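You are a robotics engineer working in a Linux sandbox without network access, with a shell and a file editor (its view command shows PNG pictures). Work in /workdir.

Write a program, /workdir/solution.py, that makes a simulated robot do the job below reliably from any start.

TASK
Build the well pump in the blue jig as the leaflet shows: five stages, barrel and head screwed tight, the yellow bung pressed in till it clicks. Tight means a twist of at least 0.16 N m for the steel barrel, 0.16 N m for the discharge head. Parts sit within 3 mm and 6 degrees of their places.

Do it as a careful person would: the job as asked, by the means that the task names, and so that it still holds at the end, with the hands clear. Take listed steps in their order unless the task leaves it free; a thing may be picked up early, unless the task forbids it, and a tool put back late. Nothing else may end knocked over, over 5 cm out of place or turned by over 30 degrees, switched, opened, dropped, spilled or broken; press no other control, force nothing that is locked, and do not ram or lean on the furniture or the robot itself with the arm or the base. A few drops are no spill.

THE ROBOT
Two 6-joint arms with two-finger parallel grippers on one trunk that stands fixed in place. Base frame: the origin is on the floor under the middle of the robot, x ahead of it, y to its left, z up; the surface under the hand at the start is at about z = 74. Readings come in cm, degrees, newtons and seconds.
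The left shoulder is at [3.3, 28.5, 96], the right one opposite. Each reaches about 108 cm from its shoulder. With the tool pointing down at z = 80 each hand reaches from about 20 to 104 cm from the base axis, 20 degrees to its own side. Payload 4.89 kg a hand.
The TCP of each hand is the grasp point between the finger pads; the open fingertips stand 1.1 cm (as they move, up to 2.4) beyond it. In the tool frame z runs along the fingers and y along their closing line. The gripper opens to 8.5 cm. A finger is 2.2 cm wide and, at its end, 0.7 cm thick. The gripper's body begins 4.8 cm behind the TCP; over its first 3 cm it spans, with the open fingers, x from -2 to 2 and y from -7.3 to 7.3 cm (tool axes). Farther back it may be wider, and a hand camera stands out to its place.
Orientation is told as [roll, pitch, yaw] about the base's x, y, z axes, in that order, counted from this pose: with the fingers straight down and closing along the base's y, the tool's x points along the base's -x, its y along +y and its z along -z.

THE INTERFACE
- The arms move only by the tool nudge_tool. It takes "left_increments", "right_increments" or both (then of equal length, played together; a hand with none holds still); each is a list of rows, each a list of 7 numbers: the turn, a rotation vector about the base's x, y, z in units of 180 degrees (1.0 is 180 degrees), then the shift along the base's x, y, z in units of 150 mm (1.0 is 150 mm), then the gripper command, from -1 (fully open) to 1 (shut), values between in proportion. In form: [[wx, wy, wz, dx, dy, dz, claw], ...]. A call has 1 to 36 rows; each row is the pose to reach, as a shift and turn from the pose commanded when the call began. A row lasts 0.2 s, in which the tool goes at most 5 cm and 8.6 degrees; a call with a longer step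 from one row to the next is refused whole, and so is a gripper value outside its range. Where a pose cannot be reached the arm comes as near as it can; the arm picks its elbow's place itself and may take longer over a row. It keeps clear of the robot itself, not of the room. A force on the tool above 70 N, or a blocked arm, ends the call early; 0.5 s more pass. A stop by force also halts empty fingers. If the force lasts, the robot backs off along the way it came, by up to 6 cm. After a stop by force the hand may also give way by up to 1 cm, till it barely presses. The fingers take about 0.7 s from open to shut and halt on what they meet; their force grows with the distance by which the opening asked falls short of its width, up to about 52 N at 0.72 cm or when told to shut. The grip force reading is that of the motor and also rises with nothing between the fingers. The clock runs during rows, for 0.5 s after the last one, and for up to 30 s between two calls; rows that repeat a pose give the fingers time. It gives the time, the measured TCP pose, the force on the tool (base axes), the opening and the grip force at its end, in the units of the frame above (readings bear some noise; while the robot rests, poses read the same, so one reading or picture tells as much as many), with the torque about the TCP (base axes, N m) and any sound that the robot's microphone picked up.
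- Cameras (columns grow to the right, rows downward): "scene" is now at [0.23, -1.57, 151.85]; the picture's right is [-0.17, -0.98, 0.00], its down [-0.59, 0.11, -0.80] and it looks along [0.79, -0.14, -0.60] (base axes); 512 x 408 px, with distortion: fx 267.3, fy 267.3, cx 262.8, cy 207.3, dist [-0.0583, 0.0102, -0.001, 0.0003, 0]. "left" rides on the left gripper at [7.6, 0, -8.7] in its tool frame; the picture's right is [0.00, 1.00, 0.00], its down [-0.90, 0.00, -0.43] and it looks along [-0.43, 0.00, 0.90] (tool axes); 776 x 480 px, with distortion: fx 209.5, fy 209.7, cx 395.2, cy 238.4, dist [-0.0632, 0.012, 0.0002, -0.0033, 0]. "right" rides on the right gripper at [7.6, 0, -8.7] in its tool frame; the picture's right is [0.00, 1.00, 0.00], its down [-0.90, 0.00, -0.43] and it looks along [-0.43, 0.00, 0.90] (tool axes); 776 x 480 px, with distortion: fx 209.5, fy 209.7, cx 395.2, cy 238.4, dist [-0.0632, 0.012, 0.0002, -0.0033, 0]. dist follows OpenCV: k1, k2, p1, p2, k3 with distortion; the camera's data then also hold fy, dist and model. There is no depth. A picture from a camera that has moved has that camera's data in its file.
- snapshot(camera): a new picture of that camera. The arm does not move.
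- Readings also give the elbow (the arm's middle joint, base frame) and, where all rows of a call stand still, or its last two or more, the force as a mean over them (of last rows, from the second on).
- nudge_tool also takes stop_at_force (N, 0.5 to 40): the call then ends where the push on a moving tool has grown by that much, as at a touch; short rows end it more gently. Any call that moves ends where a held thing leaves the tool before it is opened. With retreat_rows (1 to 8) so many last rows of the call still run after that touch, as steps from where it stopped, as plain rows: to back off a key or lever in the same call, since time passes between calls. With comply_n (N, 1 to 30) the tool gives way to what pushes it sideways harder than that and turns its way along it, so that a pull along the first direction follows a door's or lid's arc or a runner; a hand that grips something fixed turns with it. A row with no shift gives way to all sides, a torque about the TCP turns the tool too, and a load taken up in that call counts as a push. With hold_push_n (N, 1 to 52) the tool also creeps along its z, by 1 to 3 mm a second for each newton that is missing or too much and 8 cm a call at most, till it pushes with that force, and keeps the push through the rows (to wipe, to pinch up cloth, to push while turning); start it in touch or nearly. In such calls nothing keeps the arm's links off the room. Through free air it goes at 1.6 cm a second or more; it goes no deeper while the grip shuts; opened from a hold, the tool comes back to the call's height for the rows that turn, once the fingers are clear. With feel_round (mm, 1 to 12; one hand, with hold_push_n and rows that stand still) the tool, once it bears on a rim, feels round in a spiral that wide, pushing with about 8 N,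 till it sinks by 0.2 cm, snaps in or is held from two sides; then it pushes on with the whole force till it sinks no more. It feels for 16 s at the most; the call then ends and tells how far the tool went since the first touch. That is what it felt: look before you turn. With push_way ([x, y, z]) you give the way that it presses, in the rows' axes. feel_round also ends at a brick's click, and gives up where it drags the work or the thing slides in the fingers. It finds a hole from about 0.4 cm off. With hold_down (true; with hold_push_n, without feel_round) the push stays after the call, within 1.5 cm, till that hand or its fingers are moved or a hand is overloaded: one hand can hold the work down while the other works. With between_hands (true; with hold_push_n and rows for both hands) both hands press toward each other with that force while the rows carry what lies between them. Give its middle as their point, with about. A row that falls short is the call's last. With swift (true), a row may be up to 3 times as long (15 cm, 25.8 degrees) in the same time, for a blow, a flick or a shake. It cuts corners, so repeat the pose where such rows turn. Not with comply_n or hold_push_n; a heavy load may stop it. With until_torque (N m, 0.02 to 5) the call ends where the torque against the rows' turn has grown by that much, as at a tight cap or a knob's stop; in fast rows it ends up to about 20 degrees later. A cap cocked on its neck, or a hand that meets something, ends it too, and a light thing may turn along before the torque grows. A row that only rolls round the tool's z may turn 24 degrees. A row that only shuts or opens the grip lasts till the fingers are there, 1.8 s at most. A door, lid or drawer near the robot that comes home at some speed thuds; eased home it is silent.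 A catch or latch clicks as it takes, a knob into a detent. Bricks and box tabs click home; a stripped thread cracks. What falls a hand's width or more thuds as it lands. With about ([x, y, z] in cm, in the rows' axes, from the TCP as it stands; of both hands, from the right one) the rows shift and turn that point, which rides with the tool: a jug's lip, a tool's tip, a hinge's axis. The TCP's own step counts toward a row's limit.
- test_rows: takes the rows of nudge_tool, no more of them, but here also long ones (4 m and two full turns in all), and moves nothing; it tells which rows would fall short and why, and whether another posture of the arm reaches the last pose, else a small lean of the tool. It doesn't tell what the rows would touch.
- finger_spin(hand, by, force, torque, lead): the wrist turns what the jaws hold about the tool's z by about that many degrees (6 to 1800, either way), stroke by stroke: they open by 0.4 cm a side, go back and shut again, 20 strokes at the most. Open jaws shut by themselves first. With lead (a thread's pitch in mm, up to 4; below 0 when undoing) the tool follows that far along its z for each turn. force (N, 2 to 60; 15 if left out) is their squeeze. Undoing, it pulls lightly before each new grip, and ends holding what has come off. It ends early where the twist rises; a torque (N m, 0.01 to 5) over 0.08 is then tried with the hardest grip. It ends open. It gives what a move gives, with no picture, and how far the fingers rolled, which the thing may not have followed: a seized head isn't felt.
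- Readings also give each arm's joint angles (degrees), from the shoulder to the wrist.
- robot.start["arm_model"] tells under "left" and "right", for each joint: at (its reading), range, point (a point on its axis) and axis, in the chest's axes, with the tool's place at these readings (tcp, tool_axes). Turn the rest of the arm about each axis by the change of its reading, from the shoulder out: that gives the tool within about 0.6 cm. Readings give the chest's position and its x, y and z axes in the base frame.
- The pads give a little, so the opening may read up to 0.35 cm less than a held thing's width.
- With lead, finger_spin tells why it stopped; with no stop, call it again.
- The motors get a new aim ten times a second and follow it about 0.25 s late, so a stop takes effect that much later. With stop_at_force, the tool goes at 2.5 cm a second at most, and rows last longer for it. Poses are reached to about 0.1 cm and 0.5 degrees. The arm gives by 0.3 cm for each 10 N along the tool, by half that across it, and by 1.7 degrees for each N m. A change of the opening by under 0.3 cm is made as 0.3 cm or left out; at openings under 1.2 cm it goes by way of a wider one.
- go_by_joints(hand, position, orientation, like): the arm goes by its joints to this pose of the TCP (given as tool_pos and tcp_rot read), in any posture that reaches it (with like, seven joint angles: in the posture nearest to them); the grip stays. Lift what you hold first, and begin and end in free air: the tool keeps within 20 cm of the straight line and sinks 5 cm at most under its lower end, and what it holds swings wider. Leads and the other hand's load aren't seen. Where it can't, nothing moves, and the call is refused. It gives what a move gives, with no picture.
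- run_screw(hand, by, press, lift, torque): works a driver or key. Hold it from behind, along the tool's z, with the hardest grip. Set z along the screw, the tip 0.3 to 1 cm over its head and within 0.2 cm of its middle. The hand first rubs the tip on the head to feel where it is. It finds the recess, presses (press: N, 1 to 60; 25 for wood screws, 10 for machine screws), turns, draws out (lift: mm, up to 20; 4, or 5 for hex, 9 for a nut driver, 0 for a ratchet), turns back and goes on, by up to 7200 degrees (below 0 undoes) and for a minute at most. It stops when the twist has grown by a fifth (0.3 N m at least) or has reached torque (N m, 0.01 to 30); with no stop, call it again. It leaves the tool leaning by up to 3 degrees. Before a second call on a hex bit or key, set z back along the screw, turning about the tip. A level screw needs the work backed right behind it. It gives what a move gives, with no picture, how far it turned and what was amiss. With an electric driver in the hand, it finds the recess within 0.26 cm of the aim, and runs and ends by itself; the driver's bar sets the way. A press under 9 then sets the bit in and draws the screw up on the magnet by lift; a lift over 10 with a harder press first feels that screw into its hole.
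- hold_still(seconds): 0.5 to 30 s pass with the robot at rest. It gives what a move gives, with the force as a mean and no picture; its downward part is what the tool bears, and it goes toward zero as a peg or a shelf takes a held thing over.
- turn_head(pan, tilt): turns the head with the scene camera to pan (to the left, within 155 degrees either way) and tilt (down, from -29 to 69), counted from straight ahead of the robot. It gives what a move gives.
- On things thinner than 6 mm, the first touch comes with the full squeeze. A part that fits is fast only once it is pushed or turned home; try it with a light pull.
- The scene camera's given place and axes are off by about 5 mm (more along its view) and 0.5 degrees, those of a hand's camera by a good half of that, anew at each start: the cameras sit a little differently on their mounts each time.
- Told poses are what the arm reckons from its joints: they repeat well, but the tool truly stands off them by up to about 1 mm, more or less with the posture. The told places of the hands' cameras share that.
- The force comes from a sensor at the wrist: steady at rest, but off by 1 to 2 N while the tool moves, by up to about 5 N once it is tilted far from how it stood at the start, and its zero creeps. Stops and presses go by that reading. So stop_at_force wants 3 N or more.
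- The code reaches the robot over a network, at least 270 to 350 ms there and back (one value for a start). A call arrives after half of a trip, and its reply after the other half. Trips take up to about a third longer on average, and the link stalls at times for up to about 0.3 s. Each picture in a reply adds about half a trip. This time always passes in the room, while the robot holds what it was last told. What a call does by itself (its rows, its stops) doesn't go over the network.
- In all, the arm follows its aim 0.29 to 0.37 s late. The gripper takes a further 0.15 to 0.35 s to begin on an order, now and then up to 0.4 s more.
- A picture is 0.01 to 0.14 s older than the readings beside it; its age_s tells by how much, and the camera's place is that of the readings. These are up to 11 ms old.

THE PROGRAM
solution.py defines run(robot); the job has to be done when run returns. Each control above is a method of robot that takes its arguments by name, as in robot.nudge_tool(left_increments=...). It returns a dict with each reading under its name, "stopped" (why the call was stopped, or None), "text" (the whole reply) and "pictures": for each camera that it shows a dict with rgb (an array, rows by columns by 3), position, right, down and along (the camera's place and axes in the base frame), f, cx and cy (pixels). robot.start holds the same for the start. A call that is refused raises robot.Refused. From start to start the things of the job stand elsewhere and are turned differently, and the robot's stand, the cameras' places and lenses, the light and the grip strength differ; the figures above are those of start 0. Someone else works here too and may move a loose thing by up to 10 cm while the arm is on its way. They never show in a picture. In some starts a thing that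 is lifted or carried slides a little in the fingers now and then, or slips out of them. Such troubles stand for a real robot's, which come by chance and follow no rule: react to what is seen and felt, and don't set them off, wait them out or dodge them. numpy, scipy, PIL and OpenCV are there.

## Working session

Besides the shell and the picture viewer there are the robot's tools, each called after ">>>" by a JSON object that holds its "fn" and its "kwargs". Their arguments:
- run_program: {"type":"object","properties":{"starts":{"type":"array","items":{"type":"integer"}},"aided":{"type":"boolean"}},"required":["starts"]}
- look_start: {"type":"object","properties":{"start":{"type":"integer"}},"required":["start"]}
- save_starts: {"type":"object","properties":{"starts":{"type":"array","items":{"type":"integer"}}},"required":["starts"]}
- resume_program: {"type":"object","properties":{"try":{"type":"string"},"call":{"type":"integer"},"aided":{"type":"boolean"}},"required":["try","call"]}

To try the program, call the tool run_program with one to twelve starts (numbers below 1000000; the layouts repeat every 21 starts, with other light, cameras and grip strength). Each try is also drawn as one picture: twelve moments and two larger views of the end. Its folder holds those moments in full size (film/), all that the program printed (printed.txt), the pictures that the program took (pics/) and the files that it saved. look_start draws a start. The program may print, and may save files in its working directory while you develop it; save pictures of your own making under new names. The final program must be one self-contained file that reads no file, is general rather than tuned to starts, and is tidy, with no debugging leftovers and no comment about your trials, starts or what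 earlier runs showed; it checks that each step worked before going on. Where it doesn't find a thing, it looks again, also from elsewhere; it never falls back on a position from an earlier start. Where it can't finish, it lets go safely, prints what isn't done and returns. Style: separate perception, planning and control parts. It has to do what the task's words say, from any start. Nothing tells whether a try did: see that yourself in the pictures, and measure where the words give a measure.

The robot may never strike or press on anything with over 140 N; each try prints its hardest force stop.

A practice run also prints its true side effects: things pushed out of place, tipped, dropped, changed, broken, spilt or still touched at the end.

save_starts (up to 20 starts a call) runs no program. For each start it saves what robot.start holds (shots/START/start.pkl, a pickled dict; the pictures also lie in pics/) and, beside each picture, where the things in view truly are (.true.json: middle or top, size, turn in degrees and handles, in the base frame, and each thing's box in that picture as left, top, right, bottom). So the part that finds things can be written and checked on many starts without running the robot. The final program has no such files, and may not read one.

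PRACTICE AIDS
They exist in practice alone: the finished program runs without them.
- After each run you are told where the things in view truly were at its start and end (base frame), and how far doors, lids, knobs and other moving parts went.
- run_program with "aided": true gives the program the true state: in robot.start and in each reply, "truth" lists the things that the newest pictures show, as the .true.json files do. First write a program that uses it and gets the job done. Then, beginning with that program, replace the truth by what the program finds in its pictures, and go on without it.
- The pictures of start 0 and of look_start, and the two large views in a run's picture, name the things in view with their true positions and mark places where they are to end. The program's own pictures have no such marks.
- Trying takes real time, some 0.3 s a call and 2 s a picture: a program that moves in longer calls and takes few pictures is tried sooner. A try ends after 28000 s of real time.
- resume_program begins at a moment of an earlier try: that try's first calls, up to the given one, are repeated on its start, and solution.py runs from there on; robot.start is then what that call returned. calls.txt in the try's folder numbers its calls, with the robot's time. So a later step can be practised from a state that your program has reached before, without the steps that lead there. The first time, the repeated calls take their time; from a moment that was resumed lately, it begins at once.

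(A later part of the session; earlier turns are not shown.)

```bash
cd /workdir; cat src/g_cell*; cat src/c4_scene*
```

```text
class Workcell:
    """Both arms at the bench: looking round, going about and taking things up."""
    PARK = (52.0, 50.0, 104.0)
    SURVEY = (((72, 44, 97), 180, 0), ((72, 16, 97), 180, 0), ((84, 16, 97), 180, -18), ((86, 44, 97), 180, -18),
              ((78, 44, 99), 100, 10), ((94, 46, 97), 20, 38), ((93, 14, 97), 35, 38))
    JIG_VIEWS = (((-4, 0, 98), 35, 30), ((-1, 0, 88), 55, 45), ((-1, 0, 84), 35, 35), ((-1, 0, 84), 85, 35),
                 ((-4, 3, 97), 85, 30), ((-9, 8, 92), 120, 15), ((-9, 4, 88), 180, -15))

    def __init__(self, robot):
        self.arms = {hand: Arm(robot, hand) for hand in ("left", "right")}
        self.kins = {hand: arm.kin for hand, arm in self.arms.items()}
        self.jig_seen = {}
        self.scene = None

    @staticmethod
    def mirrored(arm, place, inward, lean, origin=np.zeros(3)):
        """A pose that is given for the left arm, on this arm's side."""
        return Pose(origin + np.array(place, float) * [1, -arm.kin.inward, 1], leaning(arm.kin.inward * inward, lean))

    def look_round(self):
        """Finds the jig, calibrates both cameras on it and takes stock of the bench."""
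        views = {hand: [] for hand in self.arms}
        for arm in self.arms.values():
            self.swing(arm, self.mirrored(arm, self.PARK, 180, 0))
        for hand, arm in self.arms.items():
            for spot in self.SURVEY:
                self.swing(arm, arm.kin.raised(self.mirrored(arm, *spot), 0.0))
                if spot[2] != 10:
                    views[hand].append(arm.look())
            jig = self.find_jig(sum(views.values(), []))
            close = []
            for spot in self.JIG_VIEWS:
                self.swing(arm, arm.kin.raised(self.mirrored(arm, *spot, jig.pos * [1, 1, 0]), 0.0))
                close.append(arm.look())
            arm.mount, self.jig_seen[hand] = calibrate(close, jig)
            for view in views[hand]:
                view.set_mount(arm.mount)
            self.swing(arm, arm.kin.raised(arm.aim, 100.0))
            self.swing(arm, self.mirrored(arm, self.PARK, 180, 0))
        self.scene = Scene(sum(views.values(), []), self.jig_seen["left"])

    @staticmethod
    def find_jig(views):
        found = BenchMap(views, Scene.LOW, Scene.HIGH).candidates(JIG)
        if not found:
            raise Trouble("the jig was not found")
        return found[0].pose

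    @staticmethod
    def swing(arm, goal):
        arm.follow(arm.kin.swing(arm.aim, goal))

    def travel(self, arm, goal):
        """Goes to the goal by a way that is clear of all that is known, with the other arm parked."""
        for other in self.arms.values():
            if other is not arm:
                self.park(other)
        self.go(arm, goal)

    def go(self, arm, goal):
        for leg in Clearance(arm.kin, self.scene.obstacles(), arm.gap, arm.load).route(arm.aim, goal):
            arm.follow(leg)

    def park(self, arm):
        goal = self.mirrored(arm, (55.0, 48.0, 98.0), 50, 35)
        if np.linalg.norm(arm.aim.pos - goal.pos) > 8.0:
            self.go(arm, goal)

    def look_from(self, arm, place, swings, back):
        """Takes views from several sides, with the fingertips at the place's height and that far back from it."""
        clearance, views = Clearance(arm.kin, self.scene.obstacles(), arm.gap), []
        for swing in swings:
            pose = viewpoint(clearance, place, swing, back)
            if clearance.at(pose) > 1.0:
                self.travel(arm, pose)
                views.append(arm.look())
        return views or [arm.look()]

    def overlook(self, arm, place):
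        """Rises clear of all that may lie there, and takes views of a place from above."""
        top = max(self.scene.pump_top() + 4.0, BENCH + 17.0, place[2] + 2.0)
        self.travel(arm, arm.kin.raised(arm.aim, top))
        return self.look_from(arm, place * LEVEL + UP * top, (20.0, 55.0, 90.0), 7.0)

    def locate(self, arm, kind, place, views=None):
        """Looks round a place for a missing thing from above, and then again from close by. Returns whether it is there."""
        thing = self.scene.search(kind, views or self.overlook(arm, place), place)
        if thing is None:
            return False
        arm = min(self.arms.values(), key=lambda a: np.linalg.norm(thing.middle - a.kin.base) - 25.0 * (a is arm))
        views = self.look_from(arm, thing.middle * LEVEL + UP * (thing.top + 4.5), (105.0, 60.0, 16.0), 10.0)
        self.scene.things.remove(thing)
        return self.scene.search(kind, views, thing.middle, 9.0) is not None

    def search_bench(self, kind):
        """Looks over the whole bench for a missing thing, and then closely at whatever may be it."""
        views, scene = [], self.scene
        for arm in self.arms.values():
            arm.open_on_the_way(arm.FULL_GAP)
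            for spot in self.SURVEY:
                self.travel(arm, arm.kin.raised(self.mirrored(arm, *spot), scene.pump_top() + 7))
                views.append(arm.look())
        bench = BenchMap(views, Scene.LOW, Scene.HIGH)
        scene.take_stock(bench)
        for place in () if scene.choice_of(kind) else Silhouettes(kind, bench, scene).places():
            if self.locate(self.arms["left" if place[1] > 0 else "right"], kind, place):
                break
        if not scene.choice_of(kind):
            raise Trouble(f"the {kind.name} was not found")

    def sight(self, arm, thing):
        """Looks at a thing on the bench. Returns the view, or None if the thing is no longer there."""
        view = arm.look()
        self.scene.update(view, thing)
        return view if thing in self.scene.things else None

    def inspect(self, arm, grasp):
        """Measures the thing and its turn from close by. Returns whether it is still there."""
        thing, views = grasp.thing, []
        if thing.tumbled or (self.scene.is_in_pump(thing) and not thing.kind.flats):
            return True
        for pose in viewing_poses(arm.kin, self.scene, grasp):
            self.travel(arm, pose)
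            views.append(self.sight(arm, thing))
            if views[-1] is None:
                return False
        thing.pose = keyed(thing.kind, views, thing.pose)
        return True

    def take(self, kind, choose):
        """Takes up a thing of this kind by the grasp that choose(kinematics, things) gives. Returns the arm."""
        for _ in range(6):
            if not self.scene.choice_of(kind):
                self.search_bench(kind)
            grasp = choose(self.kins, self.scene.choice_of(kind))
            if grasp is None:
                return None
            arm, thing = self.arms[grasp.hand], grasp.thing
            arm.open_on_the_way(grasp.load.opening)
            if self.inspect(arm, grasp):
                grasp = choose({arm.hand: arm.kin}, [thing])
                if grasp and self.grip(arm, grasp):
                    return arm
            if thing.tumbled:
                self.scene.things.remove(thing)
                self.locate(arm, kind, thing.middle)
        raise Trouble(f"the {kind.name} could not be taken up")

    def grip(self, arm, grasp):
        """Comes down on a thing, shuts the fingers and lifts it, unless it is in the pump. Returns whether it is held."""
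        scene, thing, kind = self.scene, grasp.thing, grasp.thing.kind
        self.travel(arm, grasp.tool.shifted(UP * grasp.approach(scene)))
        if self.sight(arm, thing) is None:
            return False
        above = grasp.tool.shifted(UP * grasp.approach(scene))
        arm.move(above)
        arm.feel(grasp.tool, 0.4, 6.0)
        if arm.aim.pos[2] > grasp.tool.pos[2] + (0.7 if thing.tumbled else 0.35) or not self.shut(arm, grasp):
            scene.missed.append(grasp.tool)
            arm.set_gap(grasp.load.opening)
            arm.move(above)
            return False
        arm.rest()
        in_tool = arm.measured.inverse() @ thing.pose if thing.standing else grasp.load.in_tool
        scene.things.remove(thing)
        self.count_as_held(arm, Load(kind, in_tool, arm.gap if thing.tumbled else kind.grip_width, not thing.tumbled))
        if not scene.is_in_pump(thing):
            on_pump = thing.tumbled and scene.off_axis(thing.middle) < kind.radius + 3.0
            rise = max(4.0 if kind is SHAFT else 2.5, on_pump * scene.pump_top() + 1.0 - thing.solid()[:, 2].min())
            arm.move(arm.aim.shifted(UP * rise), 0.7)
            if thing.standing:
                self.check_hold(arm, with_key=kind is not HOUSING)
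        return True

    def shut(self, arm, grasp):
        """Shuts the fingers. Returns whether the opening shows that they hold the thing as planned."""
        thing, kind = grasp.thing, grasp.thing.kind
        if kind is SHAFT and thing.standing:
            return self.shut_on_flats(arm, grasp)
        arm.set_gap(0.0)
        if thing.tumbled:
            return arm.gap > 0.6 * kind.grip_width
        return -0.5 < arm.gap - kind.grip_width < 0.25

    @staticmethod
    def shut_on_flats(arm, grasp):
        """Shuts the fingers on the shaft from one side after another, till the opening shows them on its flats."""
        straight, shaft = arm.aim, grasp.thing
        for twist in (0.0, 20.0, -20.0, 10.0):
            if twist:
                arm.set_gap(grasp.load.opening)
                arm.move(straight.turned(turn(UP, twist), shaft.pose.pos))
            arm.set_gap(0.0)
            if -0.2 < arm.gap - SHAFT.grip_width < 0.03:
                shaft.pose = upright(shaft.pose.pos, azimuth_of(arm.aim.axis))
                return True
        return False

    @staticmethod
    def check_hold(arm, with_key=False):
        """Looks at how the load sits in the fingers. Returns the view, in which the load hides what is behind it."""
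        view, kind = arm.look(), arm.load.kind
        pose = measure_held(kind, view, arm.part)
        if pose is not None:
            arm.load.in_tool = view.tool.inverse() @ (keyed(kind, [view], pose) if with_key else pose)
        return view.past([Thing(kind, arm.part).solid()])

    def count_as_held(self, arm, load):
        arm.load = load
        self.scene.held.append(load.kind)

    def count_as_released(self, arm):
        """Returns the load that the hand had."""
        load, arm.load = arm.load, None
        self.scene.held.remove(load.kind)
        return load

    def let_go(self, arm):
        arm.set_gap(self.count_as_released(arm).opening)

    def put_down(self, arm):
        """Puts the load on a free spot of the bench: on its foot if the hold allows it, else on its side or its head."""
        kind, scene = arm.load.kind, self.scene
        poses = (place_to_put(arm.kin, scene, arm.load, arm.part.pos, tip) for tip in kind.tips)
        pose = next(filter(None, poses), None)
        if pose is None:
            raise Trouble(f"no room to put the {kind.name} down")
        goal = arm.load.tool_for(pose)
        self.travel(arm, goal.shifted(UP * 3.0))
        arm.move(goal.shifted(UP * 1.2))
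        arm.feel(goal.shifted(-UP * 1.5), 0.15, 5.0)
        thing, measured = Thing(kind, pose.shifted((arm.part.pos - pose.pos) * LEVEL)), arm.load.measured
        self.let_go(arm)
        arm.move(arm.aim.shifted(-arm.aim.axis * 6.0), 1.0)
        if measured and (thing.standing or kind is BARREL):
            scene.things.append(thing)
        else:
            self.locate(arm, kind, thing.middle)

    def bring_out(self, kind):
        """Takes a thing that does not stand, or stands where it is awkward, and puts it down in the open."""
        arm = self.take(kind, lambda kins, things: grasp_for_righting(kins, self.scene, things))
        if arm is None:
            raise Trouble(f"no way to take the {kind.name}")
        self.put_down(arm)

    def fetch(self, step, key):
        """Takes up the step's part such that it can go into the pump. Returns the arm that holds it."""
        def choose(kins, things):
            return grasp_for_fitting(kins, self.scene, [thing for thing in things if thing.standing], step, key)

        for _ in range(6):
            arm = self.take(step.kind, choose)
            if arm:
                return arm
            self.bring_out(step.kind)
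        raise Trouble(f"no way to take the {step.kind.name}")
def best_views(views, thing, count=2):
    """The views that show the thing wholly, from near and from steeply above."""
    def merit(view):
        toward = view.camera.pos - thing.middle
        return view.sees(view.project(thing.surface())).mean() ** 3 * unit(toward)[2] ** 2 / np.linalg.norm(toward)

    return sorted(views, key=merit, reverse=True)[:count]


def confirm(thing, views, reach=0.7):
    """Measures a thing on the bench by its edges; the score falls where they are missing."""
    kind, views = thing.kind, best_views(views, thing)
    if thing.tumbled or not kind.edges:
        return thing
    if thing.standing:
        pose, support = fit_part(kind, views, thing.pose, [1, 1, 0, 0, 0, 0], reach)
    else:
        ends, pose = [(kind.radius, height, RED, "end") for height in (0.0, kind.height)], thing.pose
        for search in (reach, 0.0):
            pose, support = fit_circles(ends, views, pose, [0, 1, 1, 8, 0, 0], search)
    return replace(thing, pose=pose, score=thing.score * float(ramp(support, 0.3, 0.65)))


class Scene:
    """What is known of the bench: the loose things, the jig with the pump in it, and the furniture behind."""
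    LOW, HIGH = np.array([55.0, -78.0]), np.array([120.0, 78.0])
    LEAFLET_SLOPE = 0.5

    def __init__(self, views, jig):
        self.jig = Thing(JIG, Pose(np.r_[jig.pos[:2], BENCH], jig.rot))
        self.things, self.pump, self.held = [], [], []
        self.missed = []  # tool poses at which a grip has failed
        bench = BenchMap(views, self.LOW, self.HIGH)
        furniture = bench.furniture()
        self.room_map = ndimage.distance_transform_edt(~furniture) * bench.CELL
        self.walls = self._walls(bench, furniture)
        rims = cv2.findContours((self.room_map > 0.8).astype(np.uint8), cv2.RETR_EXTERNAL, cv2.CHAIN_APPROX_NONE)[0]
        self.mat = bench.cells[tuple(max(rims, key=cv2.contourArea)[:, 0, ::-1].T)]
        self.take_stock(bench)

    def _walls(self, bench, furniture):
        """Points on the cartons, which rise straight up, and on the leaflet, which leans back."""
        brown = np.max([bench.layer(index, "brass", 0.0)[0] for index in range(len(bench.views))], 0)
        brown = ndimage.uniform_filter(brown * furniture, (15, 25)) / (ndimage.uniform_filter(furniture * 1.0, (15, 25)) + 1e-3)
        points = []
        for column in range(0, furniture.shape[1], 4):
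            covered = np.flatnonzero(furniture[:, column] & (bench.cells[:, column, 0] > self.jig.pose.pos[0]))
            if len(covered) and bench.cells[covered[0], column, 0] > self.jig.pose.pos[0] + JIG.radius:
                foot = bench.cells[covered[0], column]
                slope = 0.0 if brown[covered[0], column] > 0.6 else self.LEAFLET_SLOPE
                points += [foot + [slope * z + depth, 0, z] for z in np.arange(0, 26, 1.5) for depth in (0, 4)]
        return np.array(points).reshape(-1, 3)

    def room(self, places):
        """How far places on the mat are from its end or from the furniture."""
        cells = np.clip(np.round((places[..., :2] - self.LOW) / BenchMap.CELL), 0, np.array(self.room_map.shape) - 1)
        return self.room_map[tuple(np.moveaxis(cells.astype(int), -1, 0))]

    def mat_in(self, view):
        """A mask of the pixels that look at the mat and not at the furniture on it."""
        mask = cv2.fillPoly(np.zeros(view.clear.shape, np.uint8), [view.project(self.mat).round().astype(np.int32)], 1)
        for pixel, distance in zip(view.project(self.walls), np.linalg.norm(self.walls - view.camera.pos, axis=1)):
            cv2.circle(mask, (int(pixel[0]), int(pixel[1])), math.ceil(1.8 * view.focal[0] / distance), 0, -1)
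        return mask

    def off_axis(self, place):
        """How far a place is from the pump's axis."""
        return np.linalg.norm((place - self.jig.pose.pos)[:2])

    def is_in_pump(self, thing):
        return thing.standing and self.off_axis(thing.pose.pos) < 1.2

    def is_free(self, thing):
        others = self.things + [self.jig]
        return (self.room(thing.middle) > 0.6 * thing.kind.radius
                and all(thing.distance(o) > 0.7 * (thing.kind.radius + o.kind.radius) for o in others))

    def missing(self, kind):
        """How many things of this kind are neither known on the bench nor in a hand nor in the pump."""
        return kind.count - sum(thing.kind is kind for thing in self.things + self.pump) - self.held.count(kind)

    def take_stock(self, bench, least=0.17):
        """Adds the missing things that the map shows standing, the most distinct kinds first."""
        for kind in filter(self.missing, LOOSE_KINDS):
            found = [confirm(t, bench.views) for t in bench.candidates(kind, 0.15) if self.is_free(t)]
            for thing in sorted(found, key=lambda t: -t.score):
                if thing.score > least and self.missing(kind) and self.is_free(thing):
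                    self.things.append(thing)
                    if kind is STAND and self.missing(SHAFT):
                        self.things.append(Thing(SHAFT, thing.pose.shifted(UP * SHAFT_IN_STAND)))

    def review(self, views, place):
        """Checks the things near a place: notes shifts, and forgets those in whose stead there is bare mat.

        Returns the others that are not seen as they were.
        """
        bare, doubtful = [colour_classes(view)["bench"] * view.clear for view in views], []
        for thing in [t for t in self.things if np.linalg.norm((t.middle - place)[:2]) < 20 and not self.is_in_pump(t)]:
            share = np.mean([view.read(mat, view.project(thing.surface())).mean() for view, mat in zip(views, bare)])
            seen = confirm(replace(thing, score=1.0), views, 1.0)
            if share > 0.7 and (seen.score < 0.3 or thing.tumbled):
                self.things.remove(thing)
            elif seen.score < 0.3:
                doubtful.append(thing)
            elif seen.score > 0.7 and np.linalg.norm(seen.middle - thing.middle) > 0.4:
                thing.pose = seen.pose
        return doubtful

    def update(self, view, target):
        """Measures the target anew and forgets what has gone; then looks near by for what is missing."""
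        if target.tumbled or self.is_in_pump(target):
            return
        seen = confirm(replace(target, score=1.0), [view], 1.0)
        if seen.score > 0.5:
            target.pose = seen.pose
        else:
            self.things = [t for t in self.things if not (t is target or (target.kind is SHAFT and t.distance(target) < 2))]
        self.review([view], target.middle)
        if any(map(self.missing, LOOSE_KINDS)):
            self.take_stock(BenchMap([view], target.middle[:2] - 20, target.middle[:2] + 20))

    def search(self, kind, views, place, reach=20.0):
        """Adds the missing thing of this kind that lies round a place, and the neighbours that it has knocked aside.

        Returns the thing, or None.
        """
        bench, before = BenchMap(views, place[:2] - reach, place[:2] + reach), list(self.things)
        doubtful = [thing for thing in self.review(views, place) if thing.kind is not kind]
        gone = [thing for thing in before if thing not in self.things]
        self.things = [thing for thing in self.things if thing not in doubtful]
        self.take_stock(bench, 0.5)
        for thing in doubtful:
            self.things += [thing] * (self.missing(thing.kind) > 0)
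        found = [thing for thing in self.things if thing.kind is kind and thing not in before]
        if self.missing(kind) and len(found) <= sum(thing.kind is kind for thing in gone):
            found += self.add_tumbled(kind, bench, 0.3)
        for thing in gone:
            if thing.kind is not kind and self.missing(thing.kind):
                self.add_tumbled(thing.kind, bench, 0.6)
        for thing in found:
            self.settle_side(thing, views)
        return found[-1] if found else None

    def settle_side(self, thing, views):
        """Decides which end of a fallen thing is up, which its silhouette hardly tells.

        A disc that may be propped on a neighbour counts as face up till it has been brought into the open.
        """
        kind = thing.kind
        face_up = thing.pose if thing.pose.axis[2] > 0 else thing.pose @ kind.flip
        if kind in REVERSIBLE or (kind.is_flat and face_up.tilt < 45.0):
            thing.pose = face_up
        if kind not in REVERSIBLE and not kind.is_long and face_up.tilt < 1.0:
            if shows_top(kind, views, face_up):
                thing.pose = face_up
            else:
                thing.tumbled = True
                nearest = np.linalg.norm((self.obstacles(without=thing) - thing.middle)[:, :2], axis=1).min()
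                thing.pose = face_up @ kind.flip if nearest > kind.radius + 0.3 else thing.pose

    def add_tumbled(self, kind, bench, least):
        """Adds a thing of this kind that the map shows lying in any way. Returns it in a list, which may be empty."""
        thing = Silhouettes(kind, bench, self).find()
        found = [thing] if thing and thing.score > least and self.room(thing.middle) > 0.5 else []
        self.things += found
        return found

    def choice_of(self, kind):
        """The things of this kind from which to take the next; one that has gone astray comes first."""
        things = [thing for thing in self.things if thing.kind is kind]
        return [thing for thing in things if not thing.standing or self.is_in_pump(thing)] or things

    def pump_top(self):
        return max((t.pose.pos[2] + t.kind.height for t in self.pump), default=POCKET_FLOOR + POCKET_DEPTH)

    def obstacles(self, without=None, with_pump=True, with_walls=True):
        jig = Outline.join([Outline.polygon(rectangle(*JIG_PLATE, JIG_FLOOR + 0.5), BLUE, 18, 0.0),
                            Outline.polygon(rectangle(JIG_POCKET + 0.6, JIG_POCKET + 0.6, JIG_FLOOR + JIG_WALL), BLUE)])
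        solid = [thing.surface() for thing in self.things + self.pump * with_pump if thing is not without]
        return np.vstack([self.walls] * with_walls + [self.jig.pose.apply(jig.points)] + solid)

    def free_spots(self, near):
        """Places on the mat with room all round, the best first."""
        spots = np.array([[x, y, BENCH] for x in np.arange(68.0, 95.0, 2.0) for y in np.arange(-50.0, 51.0, 2.0)])
        room = np.minimum(cKDTree(self.obstacles()[:, :2]).query(spots[:, :2])[0], self.room(spots))
        cost = 0.15 * np.linalg.norm((spots - near)[:, :2], axis=1) - np.minimum(room, 12.0) + 0.1 * np.abs(spots[:, 0] - 82)
        return [spots[k] for k in np.argsort(cost) if room[k] > 5.0]
```

```bash
cd /workdir; sed -n 1,300p src/h_build*
```

```text
class Screwing:
    """Turns a part that rests on its thread, stroke by stroke. Angles count from the first grip, anticlockwise."""
    TIGHT = 0.5
    FULL_TURN = 360.0 * THREAD_LENGTH / THREAD_LEAD

    def __init__(self, arm, scene):
        self.arm, self.kind, self.axis = arm, arm.load.kind, arm.part.pos
        self.gap = self.kind.grip_width + 1.3
        self.grip = arm.measured.shifted(-UP * 0.25)
        self.low, self.high = turning_range(arm.kin, scene, self.grip, self.axis, self.gap)
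        self.turned = 0.0

    @property
    def angle(self):
        return turn_vector(self.arm.aim.rot @ self.grip.rot.T)[2]

    def arc(self, goal, step):
        start = self.angle
        angles = np.linspace(start, goal, max(1, math.ceil(abs(goal - start) / step)) + 1)[1:]
        return [self.grip.turned(turn(UP, angle), self.axis) for angle in angles]

    def turn_to(self, goal, step, **options):
        """Returns whether the thread ended the turn early."""
        start = self.angle
        stopped = self.arm.play(self.arc(goal, step), **options)
        self.turned += start - self.angle
        return bool(stopped)

    def take_back(self):
        """Grips the part anew, as far back as the arm reaches and the part's flats allow."""
        room = self.high + 1.5 - self.angle
        back = room - room % self.kind.flats if self.kind.flats else room
        if back > 5.0:
            self.arm.change_grip(self.gap, self.arc(self.angle + back, 8.0))
        if abs(self.arm.gap - self.kind.grip_width) > 0.4:
            raise Trouble(f"the fingers lost the {self.kind.name} while screwing it")

    def tighten(self):
        """Goes on by small steps while the thread resists. Returns the twist that it reached."""
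        slack, twist = self.arm.twist(self.axis), 0.0
        for count in range(30):
            if twist > self.TIGHT or self.angle < self.low - 2.0 or (count > 4 and twist < 0.1):
                break
            self.turn_to(self.angle - 0.7, 0.7)
            twist = self.arm.twist(self.axis) - slack
        return twist

    def run(self):
        """Screws the part home. Returns the twist at the end, in N m, or zero if it never came tight."""
        self.arm.move(self.grip, 0.15)
        for _ in range(70):
            span = self.high - self.low
            if span < (self.kind.flats or 20.0) or self.turned > self.FULL_TURN + 720:
                break
            goal = self.low + (span % self.kind.flats / 2 if self.kind.flats else 0.0)
            ending = self.turned + self.angle - goal > self.FULL_TURN - 40
            step, torque = (1.5, 0.25) if ending else (7.5 if self.turned else 3.0, 0.35)
            if goal < self.angle - 1.0 and self.turn_to(goal, step, until_torque=torque):
                twist = self.tighten()
                if twist > self.TIGHT:
                    return twist
            self.take_back()
        return 0.0


class Builder:
    """Goes through the leaflet's steps."""
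    BESIDE = 10.0

    def __init__(self, robot):
        self.cell = Workcell(robot)
        self.hexagon = 0.0

    @property
    def scene(self):
        return self.cell.scene

    def key_for(self, step):
        return self.hexagon if step.kind is IMPELLER else self.scene.jig.pose.yaw

    def on_axis(self, arm, height, yaw=0.0):
        """The upright pose on the jig's axis, as this arm reckons it."""
        return upright(self.cell.jig_seen[arm.hand].pos * LEVEL + UP * height, yaw)

    def find_guide(self, arm, step, views):
        """Where the part stands by which this step's is aimed; if it is not seen, it is looked at from a bit higher."""
        known = self.on_axis(arm, max(thing.pose.pos[2] for thing in self.scene.pump if thing.kind is step.guide))
        guide = measure(step.guide, views, known, [0.4, 0.4, 0.15, 0, 0, 0], 0.6)
        if guide is None:
            arm.move(arm.aim.shifted(UP * 2.0 - heading(azimuth_of(arm.aim.axis)) * 3.0))
            guide = measure(step.guide, [self.cell.check_hold(arm)], known, [0.4, 0.4, 0.4, 0, 0, 0], 0.9)
        return guide or known

    def line_up(self, arm, step):
        """Carries the load low to the pump's side, raises it and sets it over the pump."""
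        cell, kind = self.cell, step.kind
        yaws = fitting_yaws(arm.kin, self.scene, arm.load, step, self.key_for(step))
        if not yaws:
            raise Trouble(f"no way to bring the {kind.name} into the pump")
        top, yaw = self.scene.pump_top(), yaws[0][1]
        guide, back = self.on_axis(arm, top + 1.0, yaw), -heading(yaw + arm.load.way)
        beside = arm.load.tool_for(guide.shifted(back * self.BESIDE))
        cell.travel(arm, staging_pose(arm.kin, self.scene, arm.load, beside))
        cell.travel(arm, beside)
        views = [cell.check_hold(arm, with_key=kind in (IMPELLER, HEAD))]
        if step.guide is not JIG:
            arm.move(arm.load.tool_for(guide.shifted(back * (kind.radius + min(step.guide.radius, 2.8) + 0.3))))
            guide = self.find_guide(arm, step, views + [cell.check_hold(arm)])
        for _ in range(3):
            arm.move(arm.load.tool_for(upright(guide.pos * LEVEL + UP * (top + 0.5), yaw)), 1.0)
            view = cell.check_hold(arm)
            if step.guide is SHAFT:
                guide = measure(SHAFT, [view], guide, [0.2, 0.2, 0, 0, 0, 0], 0.15) or guide
            if np.linalg.norm((arm.part.pos - guide.pos)[:2]) < 0.05:
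                break

    def lower(self, arm, step):
        """Brings the load down the pump's axis and pushes it in. Returns how far it stays short."""
        slant = np.zeros(3)
        if step.kind in (IMPELLER, BARREL):
            slant = (arm.part.pos - self.cell.jig_seen[arm.hand].pos) * LEVEL / (SHAFT.height - 2.0)
        for height, pace in ((self.scene.pump_top() - 1.2, 0.12), (step.entered + 1.1, 0.3), (step.entered - 0.5, 0.12)):
            depth = arm.part.pos[2] - max(height, step.entered - 0.5)
            if depth > 0.2 and arm.feel(arm.aim.shifted(-(UP + slant) * depth), pace):
                break
        return self.push(arm, step, slant)

    @staticmethod
    def push(arm, step, slant=0.0):
        """Pushes the load down with the step's force. Returns how far it stays short."""
        left = max(arm.part.pos[2] - step.entered, 0.0)
        shift = (UP + slant * left / (left + 3.0)) * (left + 0.3 + 0.065 * step.push)
        arm.feel(arm.aim.shifted(-shift), 0.3 if left > 1.0 else 0.12, step.push)
        return arm.part.pos[2] - step.entered

    def work_in(self, arm, step):
        """Feels round, and turns a keyed part to and fro, till it sinks. Returns how far it stays short."""
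        arm.play([arm.aim] * 3, hold_push_n=max(step.push, 10.0), push_way=[0, 0, -1], feel_round=3)
        arm.rest()
        left = self.push(arm, step)
        for angle in (4.0, -8.0, 12.0, -16.0) if step.key else ():
            if left < 0.5:
                break
            raised = arm.aim.shifted(UP * 0.15)
            arm.follow([raised] + line(raised, raised.turned(turn(UP, angle), arm.part.pos), swing=2.0))
            left = self.push(arm, step)
        return left

    @staticmethod
    def press(arm, slack, is_home):
        """Presses harder and harder, up to 56 N over the slack reading, till the load is home. Returns whether it is."""
        for _ in range(25):
            if is_home() or arm.force[2] - slack > 56.0:
                break
            arm.move(arm.aim.shifted(-UP * 0.45), 0.15)
        arm.move(arm.aim.shifted(UP * (arm.measured.pos[2] - arm.aim.pos[2])), 0.5)
        return is_home()

    def screw(self, arm):
        """Screws the load down. Returns whether it came tight."""
        screwing = Screwing(arm, self.scene)
        load = self.cell.count_as_released(arm)
        twist = screwing.run()
        self.cell.count_as_held(arm, load)
        if twist:
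            print(f"The {load.kind.name} is tightened with {twist:.2f} N m after {screwing.turned / 360:.2f} turns.")
        return twist > 0

    def withdraw(self, arm, slack):
        """Draws the load gently up out of the pump, unless the pump hangs on to it."""
        start = arm.measured
        arm.move(start.shifted(UP * 0.6), 0.15)
        clear = arm.aim.shifted(UP * max(self.scene.pump_top() + 1.0 - arm.part.pos[2], 0.1))
        if arm.force[2] < slack - 9.0 or arm.feel(clear, 0.3, 7.0):
            arm.move(start, 0.3)
            raise Trouble(f"the {arm.load.kind.name} is stuck in the pump")

    def fit(self, arm, step):
        """Puts the load into the pump. Returns whether it went in; if not, it is put back on the bench."""
        kind = step.kind
        if self.scene.off_axis(arm.part.pos) > 1.2:
            self.line_up(arm, step)
        slack, clicks = arm.force[2], arm.clicks
        left = self.lower(arm, step)
        if left > 0.2:
            left = self.work_in(arm, step)
        if left > 0.3 and step.seat + left < step.tight_below:
            self.press(arm, slack, lambda: arm.part.pos[2] < step.entered + 0.15)
        elif left > 0.45:
            self.withdraw(arm, slack)
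            self.cell.put_down(arm)
            return False
        if kind is BUNG and not self.press(arm, slack, lambda: arm.clicks > clicks):
            raise Trouble("the yellow bung did not click")
        if step.catch == THREAD_LENGTH and (left < -0.3 or not self.screw(arm)):
            print(f"The {kind.name} does not meet its thread.")
            self.withdraw(arm, slack)
            arm.load = arm.load.flipped() if kind in REVERSIBLE else arm.load
            self.cell.put_down(arm)
            return False
        if kind in (SHAFT, IMPELLER):
            self.hexagon = arm.part.yaw
        return True

    def release(self, arm, step):
        """Lets go, draws back and looks at the part from above and from the side. Returns whether it is seen to sit."""
        kind, back = step.kind, -heading(azimuth_of(arm.aim.axis))
        seat = upright(arm.part.pos * LEVEL + UP * (POCKET_FLOOR + step.seat))
        self.cell.let_go(arm)
        arm.move(arm.aim.shifted(UP * (1.0 if kind is SHAFT else kind.height - kind.grip[1] + 0.9)), 1.0)
        views = [arm.look()]
        arm.move(arm.aim.shifted(back * 8.0), 1.5)
        views.append(arm.look())
        return sits_at(measure(kind, views, seat, [0.3, 0.3, 0.6, 4, 4, 0], 0.5), seat)

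    def trace(self, arm, step, place, was_home):
        """Looks round a place for the step's part and notes where it is. Returns whether it is out of its place."""
        kind, scene = step.kind, self.scene
        missing, seat = scene.missing(kind), self.on_axis(arm, step.entered, self.key_for(step))
        views = self.cell.overlook(arm, place)
        pose = measure_on_axis(kind, views, seat, scene.pump_top()) if scene.off_axis(place) < 4.0 else None
        if pose is None:
            self.cell.locate(arm, kind, place, views)
        elif not (was_home and sits_at(pose, seat)):
            height = pose.pos[2] if pose.pos[2] > step.entered + 0.4 else step.entered
            scene.things.append(Thing(kind, upright(pose.pos * LEVEL + UP * height, seat.yaw)))
        return scene.missing(kind) < missing

    def do(self, step):
        """Fits the step's part. One that falls, or is seen out of its place, is traced and fitted again."""
        doubted = False
        for _ in range(8):
            try:
                arm = self.cell.fetch(step, self.key_for(step))
                if not self.fit(arm, step):
                    continue
                top = arm.part.apply(UP * step.kind.height)
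                if self.release(arm, step) or step.catch or doubted or not self.trace(arm, step, top, True):
                    self.scene.pump.append(Thing(step.kind, self.on_axis(arm, POCKET_FLOOR + step.seat)))
                    return
                doubted = True
                print(f"The {step.kind.name} is not in its place.")
            except Dropped as drop:
                print(f"Looking for a part: {drop}.")
                top = drop.arm.part.apply(UP * step.kind.height)
                self.cell.let_go(drop.arm)
                self.trace(drop.arm, step, top, False)
        raise Trouble(f"the {step.kind.name} did not go into the pump")

    def build(self):
        self.cell.look_round()
        for step in STEPS:
            self.do(step)

    def empty_hand(self, arm):
        """Puts down what the hand holds, or leaves it where it is if it is in the pump."""
        if arm.load and (self.scene.off_axis(arm.part.pos) > 1.2 or arm.part.pos[2] > self.scene.pump_top()):
            self.cell.put_down(arm)
        elif arm.claw > 0.99:
            arm.load = None
            arm.set_gap(arm.gap + 1.5)
            arm.move(arm.aim.shifted(-arm.aim.axis * 7.0), 1.0)

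    def finish(self):
        """Takes both hands, empty, away from the work."""
        for action, arm in itertools.product((self.empty_hand, self.cell.park), self.cell.arms.values()):
            try:
                if self.scene:
                    action(arm)
            except (Trouble, arm.robot.Refused) as trouble:
                arm.load = None
                print(f"While clearing the {arm.hand} hand: {trouble}.")


def run(self):
        """Screws the part home. Returns the twist at the end, in N m, or zero if it never came tight."""
        self.arm.move(self.grip, 0.15)
        for _ in range(70):
            span = self.high - self.low
            if span < (self.kind.flats or 20.0) or self.turned > self.FULL_TURN + 720:
                break
            goal = self.low + (span % self.kind.flats / 2 if self.kind.flats else 0.0)
            ending = self.turned + self.angle - goal > self.FULL_TURN - 40
            step, torque = (1.5, 0.25) if ending else (7.5 if self.turned else 3.0, 0.35)
            if goal < self.angle - 1.0 and self.turn_to(goal, step, until_torque=torque):
                twist = self.tighten()
                if twist > self.TIGHT:
                    return twist
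            self.take_back()
        return 0.0


class Builder:
    """Goes through the leaflet's steps."""
    BESIDE = 10.0

    def __init__(self, robot):
        self.cell = Workcell(robot)
        self.hexagon = 0.0
```

```bash
cd /workdir; sed -n 300,520p src/h_build*; cat dev.py
```

```text
    @property
    def scene(self):
        return self.cell.scene

    def key_for(self, step):
        return self.hexagon if step.kind is IMPELLER else self.scene.jig.pose.yaw

    def on_axis(self, arm, height, yaw=0.0):
        """The upright pose on the jig's axis, as this arm reckons it."""
        return upright(self.cell.jig_seen[arm.hand].pos * LEVEL + UP * height, yaw)

    def find_guide(self, arm, step, views):
        """Where the part stands by which this step's is aimed; if it is not seen, it is looked at from a bit higher."""
        known = self.on_axis(arm, max(thing.pose.pos[2] for thing in self.scene.pump if thing.kind is step.guide))
        guide = measure(step.guide, views, known, [0.4, 0.4, 0.15, 0, 0, 0], 0.6)
        if guide is None:
            arm.move(arm.aim.shifted(UP * 2.0 - heading(azimuth_of(arm.aim.axis)) * 3.0))
            guide = measure(step.guide, [self.cell.check_hold(arm)], known, [0.4, 0.4, 0.4, 0, 0, 0], 0.9)
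        return guide or known

    def line_up(self, arm, step):
        """Carries the load low to the pump's side, raises it and sets it over the pump."""
        cell, kind = self.cell, step.kind
        yaws = fitting_yaws(arm.kin, self.scene, arm.load, step, self.key_for(step))
        if not yaws:
            raise Trouble(f"no way to bring the {kind.name} into the pump")
        top, yaw = self.scene.pump_top(), yaws[0][1]
        guide, back = self.on_axis(arm, top + 1.0, yaw), -heading(yaw + arm.load.way)
        beside = arm.load.tool_for(guide.shifted(back * self.BESIDE))
        cell.travel(arm, staging_pose(arm.kin, self.scene, arm.load, beside))
        cell.travel(arm, beside)
        views = [cell.check_hold(arm, with_key=kind in (IMPELLER, HEAD))]
        if step.guide is not JIG:
            arm.move(arm.load.tool_for(guide.shifted(back * (kind.radius + min(step.guide.radius, 2.8) + 0.3))))
            guide = self.find_guide(arm, step, views + [cell.check_hold(arm)])
        for _ in range(3):
            arm.move(arm.load.tool_for(upright(guide.pos * LEVEL + UP * (top + 0.5), yaw)), 1.0)
            view = cell.check_hold(arm)
            if step.guide is SHAFT:
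                guide = measure(SHAFT, [view], guide, [0.2, 0.2, 0, 0, 0, 0], 0.15) or guide
            if np.linalg.norm((arm.part.pos - guide.pos)[:2]) < 0.05:
                break

    def lower(self, arm, step):
        """Brings the load down the pump's axis and pushes it in. Returns how far it stays short."""
        slant = np.zeros(3)
        if step.kind in (IMPELLER, BARREL):
            slant = (arm.part.pos - self.cell.jig_seen[arm.hand].pos) * LEVEL / (SHAFT.height - 2.0)
        for height, pace in ((self.scene.pump_top() - 1.2, 0.12), (step.entered + 1.1, 0.3), (step.entered - 0.5, 0.12)):
            depth = arm.part.pos[2] - max(height, step.entered - 0.5)
            if depth > 0.2 and arm.feel(arm.aim.shifted(-(UP + slant) * depth), pace):
                break
        return self.push(arm, step, slant)

    @staticmethod
    def push(arm, step, slant=0.0):
        """Pushes the load down with the step's force. Returns how far it stays short."""
        left = max(arm.part.pos[2] - step.entered, 0.0)
        shift = (UP + slant * left / (left + 3.0)) * (left + 0.3 + 0.065 * step.push)
        arm.feel(arm.aim.shifted(-shift), 0.3 if left > 1.0 else 0.12, step.push)
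        return arm.part.pos[2] - step.entered

    def work_in(self, arm, step):
        """Feels round, and turns a keyed part to and fro, till it sinks. Returns how far it stays short."""
        arm.play([arm.aim] * 3, hold_push_n=max(step.push, 10.0), push_way=[0, 0, -1], feel_round=3)
        arm.rest()
        left = self.push(arm, step)
        for angle in (4.0, -8.0, 12.0, -16.0) if step.key else ():
            if left < 0.5:
                break
            raised = arm.aim.shifted(UP * 0.15)
            arm.follow([raised] + line(raised, raised.turned(turn(UP, angle), arm.part.pos), swing=2.0))
            left = self.push(arm, step)
        return left

    @staticmethod
    def press(arm, slack, is_home):
        """Presses harder and harder, up to 56 N over the slack reading, till the load is home. Returns whether it is."""
        for _ in range(25):
            if is_home() or arm.force[2] - slack > 56.0:
                break
            arm.move(arm.aim.shifted(-UP * 0.45), 0.15)
        arm.move(arm.aim.shifted(UP * (arm.measured.pos[2] - arm.aim.pos[2])), 0.5)
        return is_home()

    def screw(self, arm):
        """Screws the load down. Returns whether it came tight."""
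        screwing = Screwing(arm, self.scene)
        load = self.cell.count_as_released(arm)
        twist = screwing.run()
        self.cell.count_as_held(arm, load)
        if twist:
            print(f"The {load.kind.name} is tightened with {twist:.2f} N m after {screwing.turned / 360:.2f} turns.")
        return twist > 0

    def withdraw(self, arm, slack):
        """Draws the load gently up out of the pump, unless the pump hangs on to it."""
        start = arm.measured
        arm.move(start.shifted(UP * 0.6), 0.15)
        clear = arm.aim.shifted(UP * max(self.scene.pump_top() + 1.0 - arm.part.pos[2], 0.1))
        if arm.force[2] < slack - 9.0 or arm.feel(clear, 0.3, 7.0):
            arm.move(start, 0.3)
            raise Trouble(f"the {arm.load.kind.name} is stuck in the pump")

    def fit(self, arm, step):
        """Puts the load into the pump. Returns whether it went in; if not, it is put back on the bench."""
        kind = step.kind
        if self.scene.off_axis(arm.part.pos) > 1.2:
            self.line_up(arm, step)
        slack, clicks = arm.force[2], arm.clicks
        left = self.lower(arm, step)
        if left > 0.2:
            left = self.work_in(arm, step)
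        if left > 0.3 and step.seat + left < step.tight_below:
            self.press(arm, slack, lambda: arm.part.pos[2] < step.entered + 0.15)
        elif left > 0.45:
            self.withdraw(arm, slack)
            self.cell.put_down(arm)
            return False
        if kind is BUNG and not self.press(arm, slack, lambda: arm.clicks > clicks):
            raise Trouble("the yellow bung did not click")
        if step.catch == THREAD_LENGTH and (left < -0.3 or not self.screw(arm)):
            print(f"The {kind.name} does not meet its thread.")
            self.withdraw(arm, slack)
            arm.load = arm.load.flipped() if kind in REVERSIBLE else arm.load
            self.cell.put_down(arm)
            return False
        if kind in (SHAFT, IMPELLER):
            self.hexagon = arm.part.yaw
        return True

    def release(self, arm, step):
        """Lets go, draws back and looks at the part from above and from the side. Returns whether it is seen to sit."""
        kind, back = step.kind, -heading(azimuth_of(arm.aim.axis))
        seat = upright(arm.part.pos * LEVEL + UP * (POCKET_FLOOR + step.seat))
        self.cell.let_go(arm)
        arm.move(arm.aim.shifted(UP * (1.0 if kind is SHAFT else kind.height - kind.grip[1] + 0.9)), 1.0)
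        views = [arm.look()]
        arm.move(arm.aim.shifted(back * 8.0), 1.5)
        views.append(arm.look())
        return sits_at(measure(kind, views, seat, [0.3, 0.3, 0.6, 4, 4, 0], 0.5), seat)

    def trace(self, arm, step, place, was_home):
        """Looks round a place for the step's part and notes where it is. Returns whether it is out of its place."""
        kind, scene = step.kind, self.scene
        missing, seat = scene.missing(kind), self.on_axis(arm, step.entered, self.key_for(step))
        views = self.cell.overlook(arm, place)
        pose = measure_on_axis(kind, views, seat, scene.pump_top()) if scene.off_axis(place) < 4.0 else None
        if pose is None:
            self.cell.locate(arm, kind, place, views)
        elif not (was_home and sits_at(pose, seat)):
            height = pose.pos[2] if pose.pos[2] > step.entered + 0.4 else step.entered
            scene.things.append(Thing(kind, upright(pose.pos * LEVEL + UP * height, seat.yaw)))
        return scene.missing(kind) < missing

    def do(self, step):
        """Fits the step's part. One that falls, or is seen out of its place, is traced and fitted again."""
        doubted = False
        for _ in range(8):
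            try:
                arm = self.cell.fetch(step, self.key_for(step))
                if not self.fit(arm, step):
                    continue
                top = arm.part.apply(UP * step.kind.height)
                if self.release(arm, step) or step.catch or doubted or not self.trace(arm, step, top, True):
                    self.scene.pump.append(Thing(step.kind, self.on_axis(arm, POCKET_FLOOR + step.seat)))
                    return
                doubted = True
                print(f"The {step.kind.name} is not in its place.")
            except Dropped as drop:
                print(f"Looking for a part: {drop}.")
                top = drop.arm.part.apply(UP * step.kind.height)
                self.cell.let_go(drop.arm)
                self.trace(drop.arm, step, top, False)
        raise Trouble(f"the {step.kind.name} did not go into the pump")

    def build(self):
        self.cell.look_round()
        for step in STEPS:
            self.do(step)

    def finish(self):
        """Puts down what is still held and takes both hands away from the work."""
        cell, scene = self.cell, self.scene
        for arm in cell.arms.values() if scene else ():
            try:
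                if arm.load and (scene.off_axis(arm.part.pos) > 1.2 or arm.part.pos[2] > scene.pump_top()):
                    cell.put_down(arm)
                elif arm.claw > 0.99:
                    arm.load = None
                    arm.set_gap(arm.gap + 1.5)
                    arm.move(arm.aim.shifted(-arm.aim.axis * 7.0), 1.0)
                cell.park(arm)
            except (Trouble, arm.robot.Refused) as trouble:
                print(f"The {arm.hand} hand stays where it is: {trouble}.")


def run(robot):
    builder = Builder(robot)
    try:
        builder.build()
        print("The pump is built.")
    except (Trouble, robot.Refused) as trouble:
        done = len(builder.scene.pump) if builder.scene else 0
        print(f"Stopped: {trouble}. Not fitted: {', '.join(step.kind.name for step in STEPS[done:])}.")
    builder.finish()
"""development hooks: logs, saved views, resumable state"""
import sys,pickle,time,inspect,os,traceback
sys.path.insert(0,'/workdir')
import pump,kinds_pickle
from pump import *
np.set_printoptions(precision=2,suppress=True,linewidth=200)
LOG=open('log.txt','w')
def log(*a): print(*a,file=LOG,flush=True)
class Counted:
    def __init__(s,robot,n=0): s.r=robot; s.n=n; s.start=robot.start; s.Refused=robot.Refused; s.truth=None; s.last=None; s.step=-1
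    def __getattr__(s,k):
        f=getattr(s.r,k)
        def g(**kw):
            s.n+=1; r=f(**kw); s.last=r
            if r.get('truth'): s.truth=r['truth']
            known=('time','left_','right_','chest','head pan')
            extra=[l for l in r['text'].split('\n') if l.strip() and not l.startswith(known) and 'joints allow a turn' not in l and 'changed by as much' not in l and k!='snapshot' and len(l)<400]
            if extra: log('   #',s.n,' | '.join(extra)[:420])
            return r
        return g
R=None
def where():
    return '/'.join(f.function for f in inspect.stack(0)[2:6][::-1] if f.function not in ('run','follow','<module>','<listcomp>','_run_code','_run_module_as_main'))
def hook(robot,n=0):
    global R; R=Counted(robot,n)
    play,look=Arm.play,Arm.look
    def play2(a,poses,**o):
        r='EXC'; w=where()
        try: r=play(a,poses,**o); return r
        finally:
            m=a.measured; part=(m@a.load.in_tool).pos if a.load else m.pos
            log('%d t%.0f %s %s n%d'%(R.n,a.reply['time'],a.hand[0],w,len(poses)),'part' if a.load else 'tcp',part,'az %.0f'%azimuth_of(m.axis),'off',m.pos-poses[-1].pos,'F',a.force.round(1),'T',a.torque,'gap',a.gap,a.reply[a.hand+'_grasp_force'],('STOP '+r[11:18]) if r else '')
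    def look2(a):
        v=look(a); d=dict(vars(v)); d['rgb']=cv2.imencode('.png',v.rgb.astype(np.uint8))[1]; d.pop('clear'); d.update(tag=where(),hand=a.hand,load=a.load,truth=R.truth,n=R.n,step=getattr(R,'__dict__').get('step'))
        pickle.dump(d,open('v%04d.pkl'%R.n,'wb')); log(R.n,'LOOK',a.hand[0],d['tag'],'F',a.force.round(1),'T',a.torque,'gap',a.gap); return v
    Arm.play,Arm.look=play2,look2
    return R
def save(obj,name):
    arms=obj.cell.arms.values(); keep=[a.reply for a in arms]
    for a in arms: a.robot=None; a.reply={k:v for k,v in a.reply.items() if k!='pictures'}
    pickle.dump((R.n,obj),open('state_%s.pkl'%name,'wb')); log('STATE',name,R.n)
    for a,k in zip(arms,keep): a.robot=R; a.reply=k
def truth(word,near=None):
    ts=[t for t in R.truth or [] if word in t['name']]
    if near is not None: ts=sorted(ts,key=lambda t:np.linalg.norm(np.array(t['centre'])-near))[:1]
    return [(t['centre'],t['yaw'],t['tilt'],t['foot_top_z'][0]) for t in ts]
def load(robot,run,name):
    n,obj=pickle.load(open('/workdir/runs/%s/state_%s.pkl'%(run,name),'rb')); hook(robot,n)
    for a in obj.cell.arms.values(): a.robot=R
    return obj

def watch(b):
    """logs results and saves states while a Builder works"""
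    B=Builder; do,rel,trace,low,work,put,search=B.do,B.release,B.trace,B.lower,B.work_in,Workcell.put_down,Scene.search
    def do2(s,step):
        i=len(s.scene.pump); R.step=i; save(s,'b%d'%i); t=time.time()
        do(s,step); log('DONE',i,'real %.0f s'%(time.time()-t))
    def rel2(s,arm,step):
        pose=arm.part; ok=rel(s,arm,step)
        log('RESULT',R.step,step.kind.name,arm.hand,'part',pose.pos,ok,truth(step.kind.name[-4:],pose.pos+UP*step.kind.height/2))
        if not ok: print('unseen',R.step,R.n)
        return ok
    def trace2(s,arm,step,place,home):
        save(s,'trace%d_%d'%(R.step,R.n)); before=list(s.scene.things); r=trace(s,arm,step,place,home)
        new=[t for t in s.scene.things if t not in before]
        log('TRACE',R.step,R.n,r); return r
    def search2(s,kind,views,place,reach=20.0):
        pickle.dump((s,kind,place,R.n,len(views),R.truth),open('search_%d.pkl'%R.n,'wb')); before=list(s.things); t0=time.process_time(); r=search(s,kind,views,place,reach)
        new=[t for t in s.things if t not in before]
        log('SEARCH',R.n,kind.name,'r%d %.0fs'%(reach,time.process_time()-t0),[(t.kind.name,t.middle.round(1).tolist(),round(t.pose.tilt),round(azimuth_of(t.pose.axis)),round(float(t.score),2),'T' if t.tumbled else 'S') for t in new],'gone',[t.kind.name for t in before if t not in s.things],truth(kind.name[-4:],r.middle if r else place)); return r
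    def low2(s,arm,step):
        l=low(s,arm,step); log('LEFT',R.step,'%.2f'%l); return l
    def work2(s,arm,step):
        l0=arm.part.pos[2]-step.entered; save(s,'blocked%d_%d'%(R.step,R.n)); l=work(s,arm,step); print('work',R.step,'%.2f>%.2f'%(l0,l)); return l
    def put2(s,arm):
        k=arm.load.kind; lean=arm.load.lean; put(s,arm); log('PUT',k.name,'lean %.0f'%lean,[(t.middle,round(t.pose.tilt)) for t in s.scene.things[-1:]])
    G=Workcell.check_hold.__globals__; held=G['measure_held']
    def held2(kind,view,pose):
        p=held(kind,view,pose)
        if p is None: log('HELD none')
        elif abs((p.pos-pose.pos)@pose.axis)>0.02: log('HELD slid',kind.name,p.pos-pose.pos,round(p.tilt,1),truth(kind.name[-4:],pose.pos))
        return p
    G['measure_held']=held2
    B.do,B.release,B.trace,B.lower,B.work_in,Workcell.put_down,Scene.search=do2,rel2,trace2,low2,work2,put2,search2
def start_number():
    import re; m=re.search(r'start(\d+)',os.getcwd()); return int(m.group(1)) if m else None
def let_slip(a,poses,share,play=None):
    """opens the fingers part of the way through a move, to practise the recovery"""
    play=play or Arm.play; k=int(len(poses)*share); load,a.load=a.load,None
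    if k: play(a,poses[:k])
    a.open_on_the_way(load.width+0.7); play(a,(poses[k:]+[poses[-1]]*3)[:3]); a.claw=1.0; play(a,[a.aim]); a.load=load
    log('INJECTED',load.kind.name,a.part.pos,'tilt %.0f'%a.part.tilt); raise Dropped(a)
def inject(plan):
    """plan: {step: (which move after the grip, share)}"""
    follow,count=Arm.follow,Workcell.count_as_held; st={'k':0}
    def count2(s,arm,load): st['k']=0; count(s,arm,load)
    def follow2(a,poses):
        if a.load and R.step in plan:
            st['k']+=1
            if st['k']>plan[R.step][0]: let_slip(a,poses,plan.pop(R.step)[1])
        follow(a,poses)
    Arm.follow,Workcell.count_as_held=follow2,count2
def go(b,first=None,last=20):
    watch(b)
    try:
        if first is None: b.cell.look_round()
        elif first: first()
        for step in STEPS[len(b.scene.pump):last]: b.do(step)
        print('BUILT')
    except (Trouble,R.Refused) as e:
        log(traceback.format_exc()); print('STOPPED',R.n,b.scene and len(b.scene.pump),e); save(b,'stopped')
    except Exception as e:
        log(traceback.format_exc()); print('ERROR',R.n,traceback.format_exc()[-400:]); save(b,'stopped'); return
    b.finish()
```

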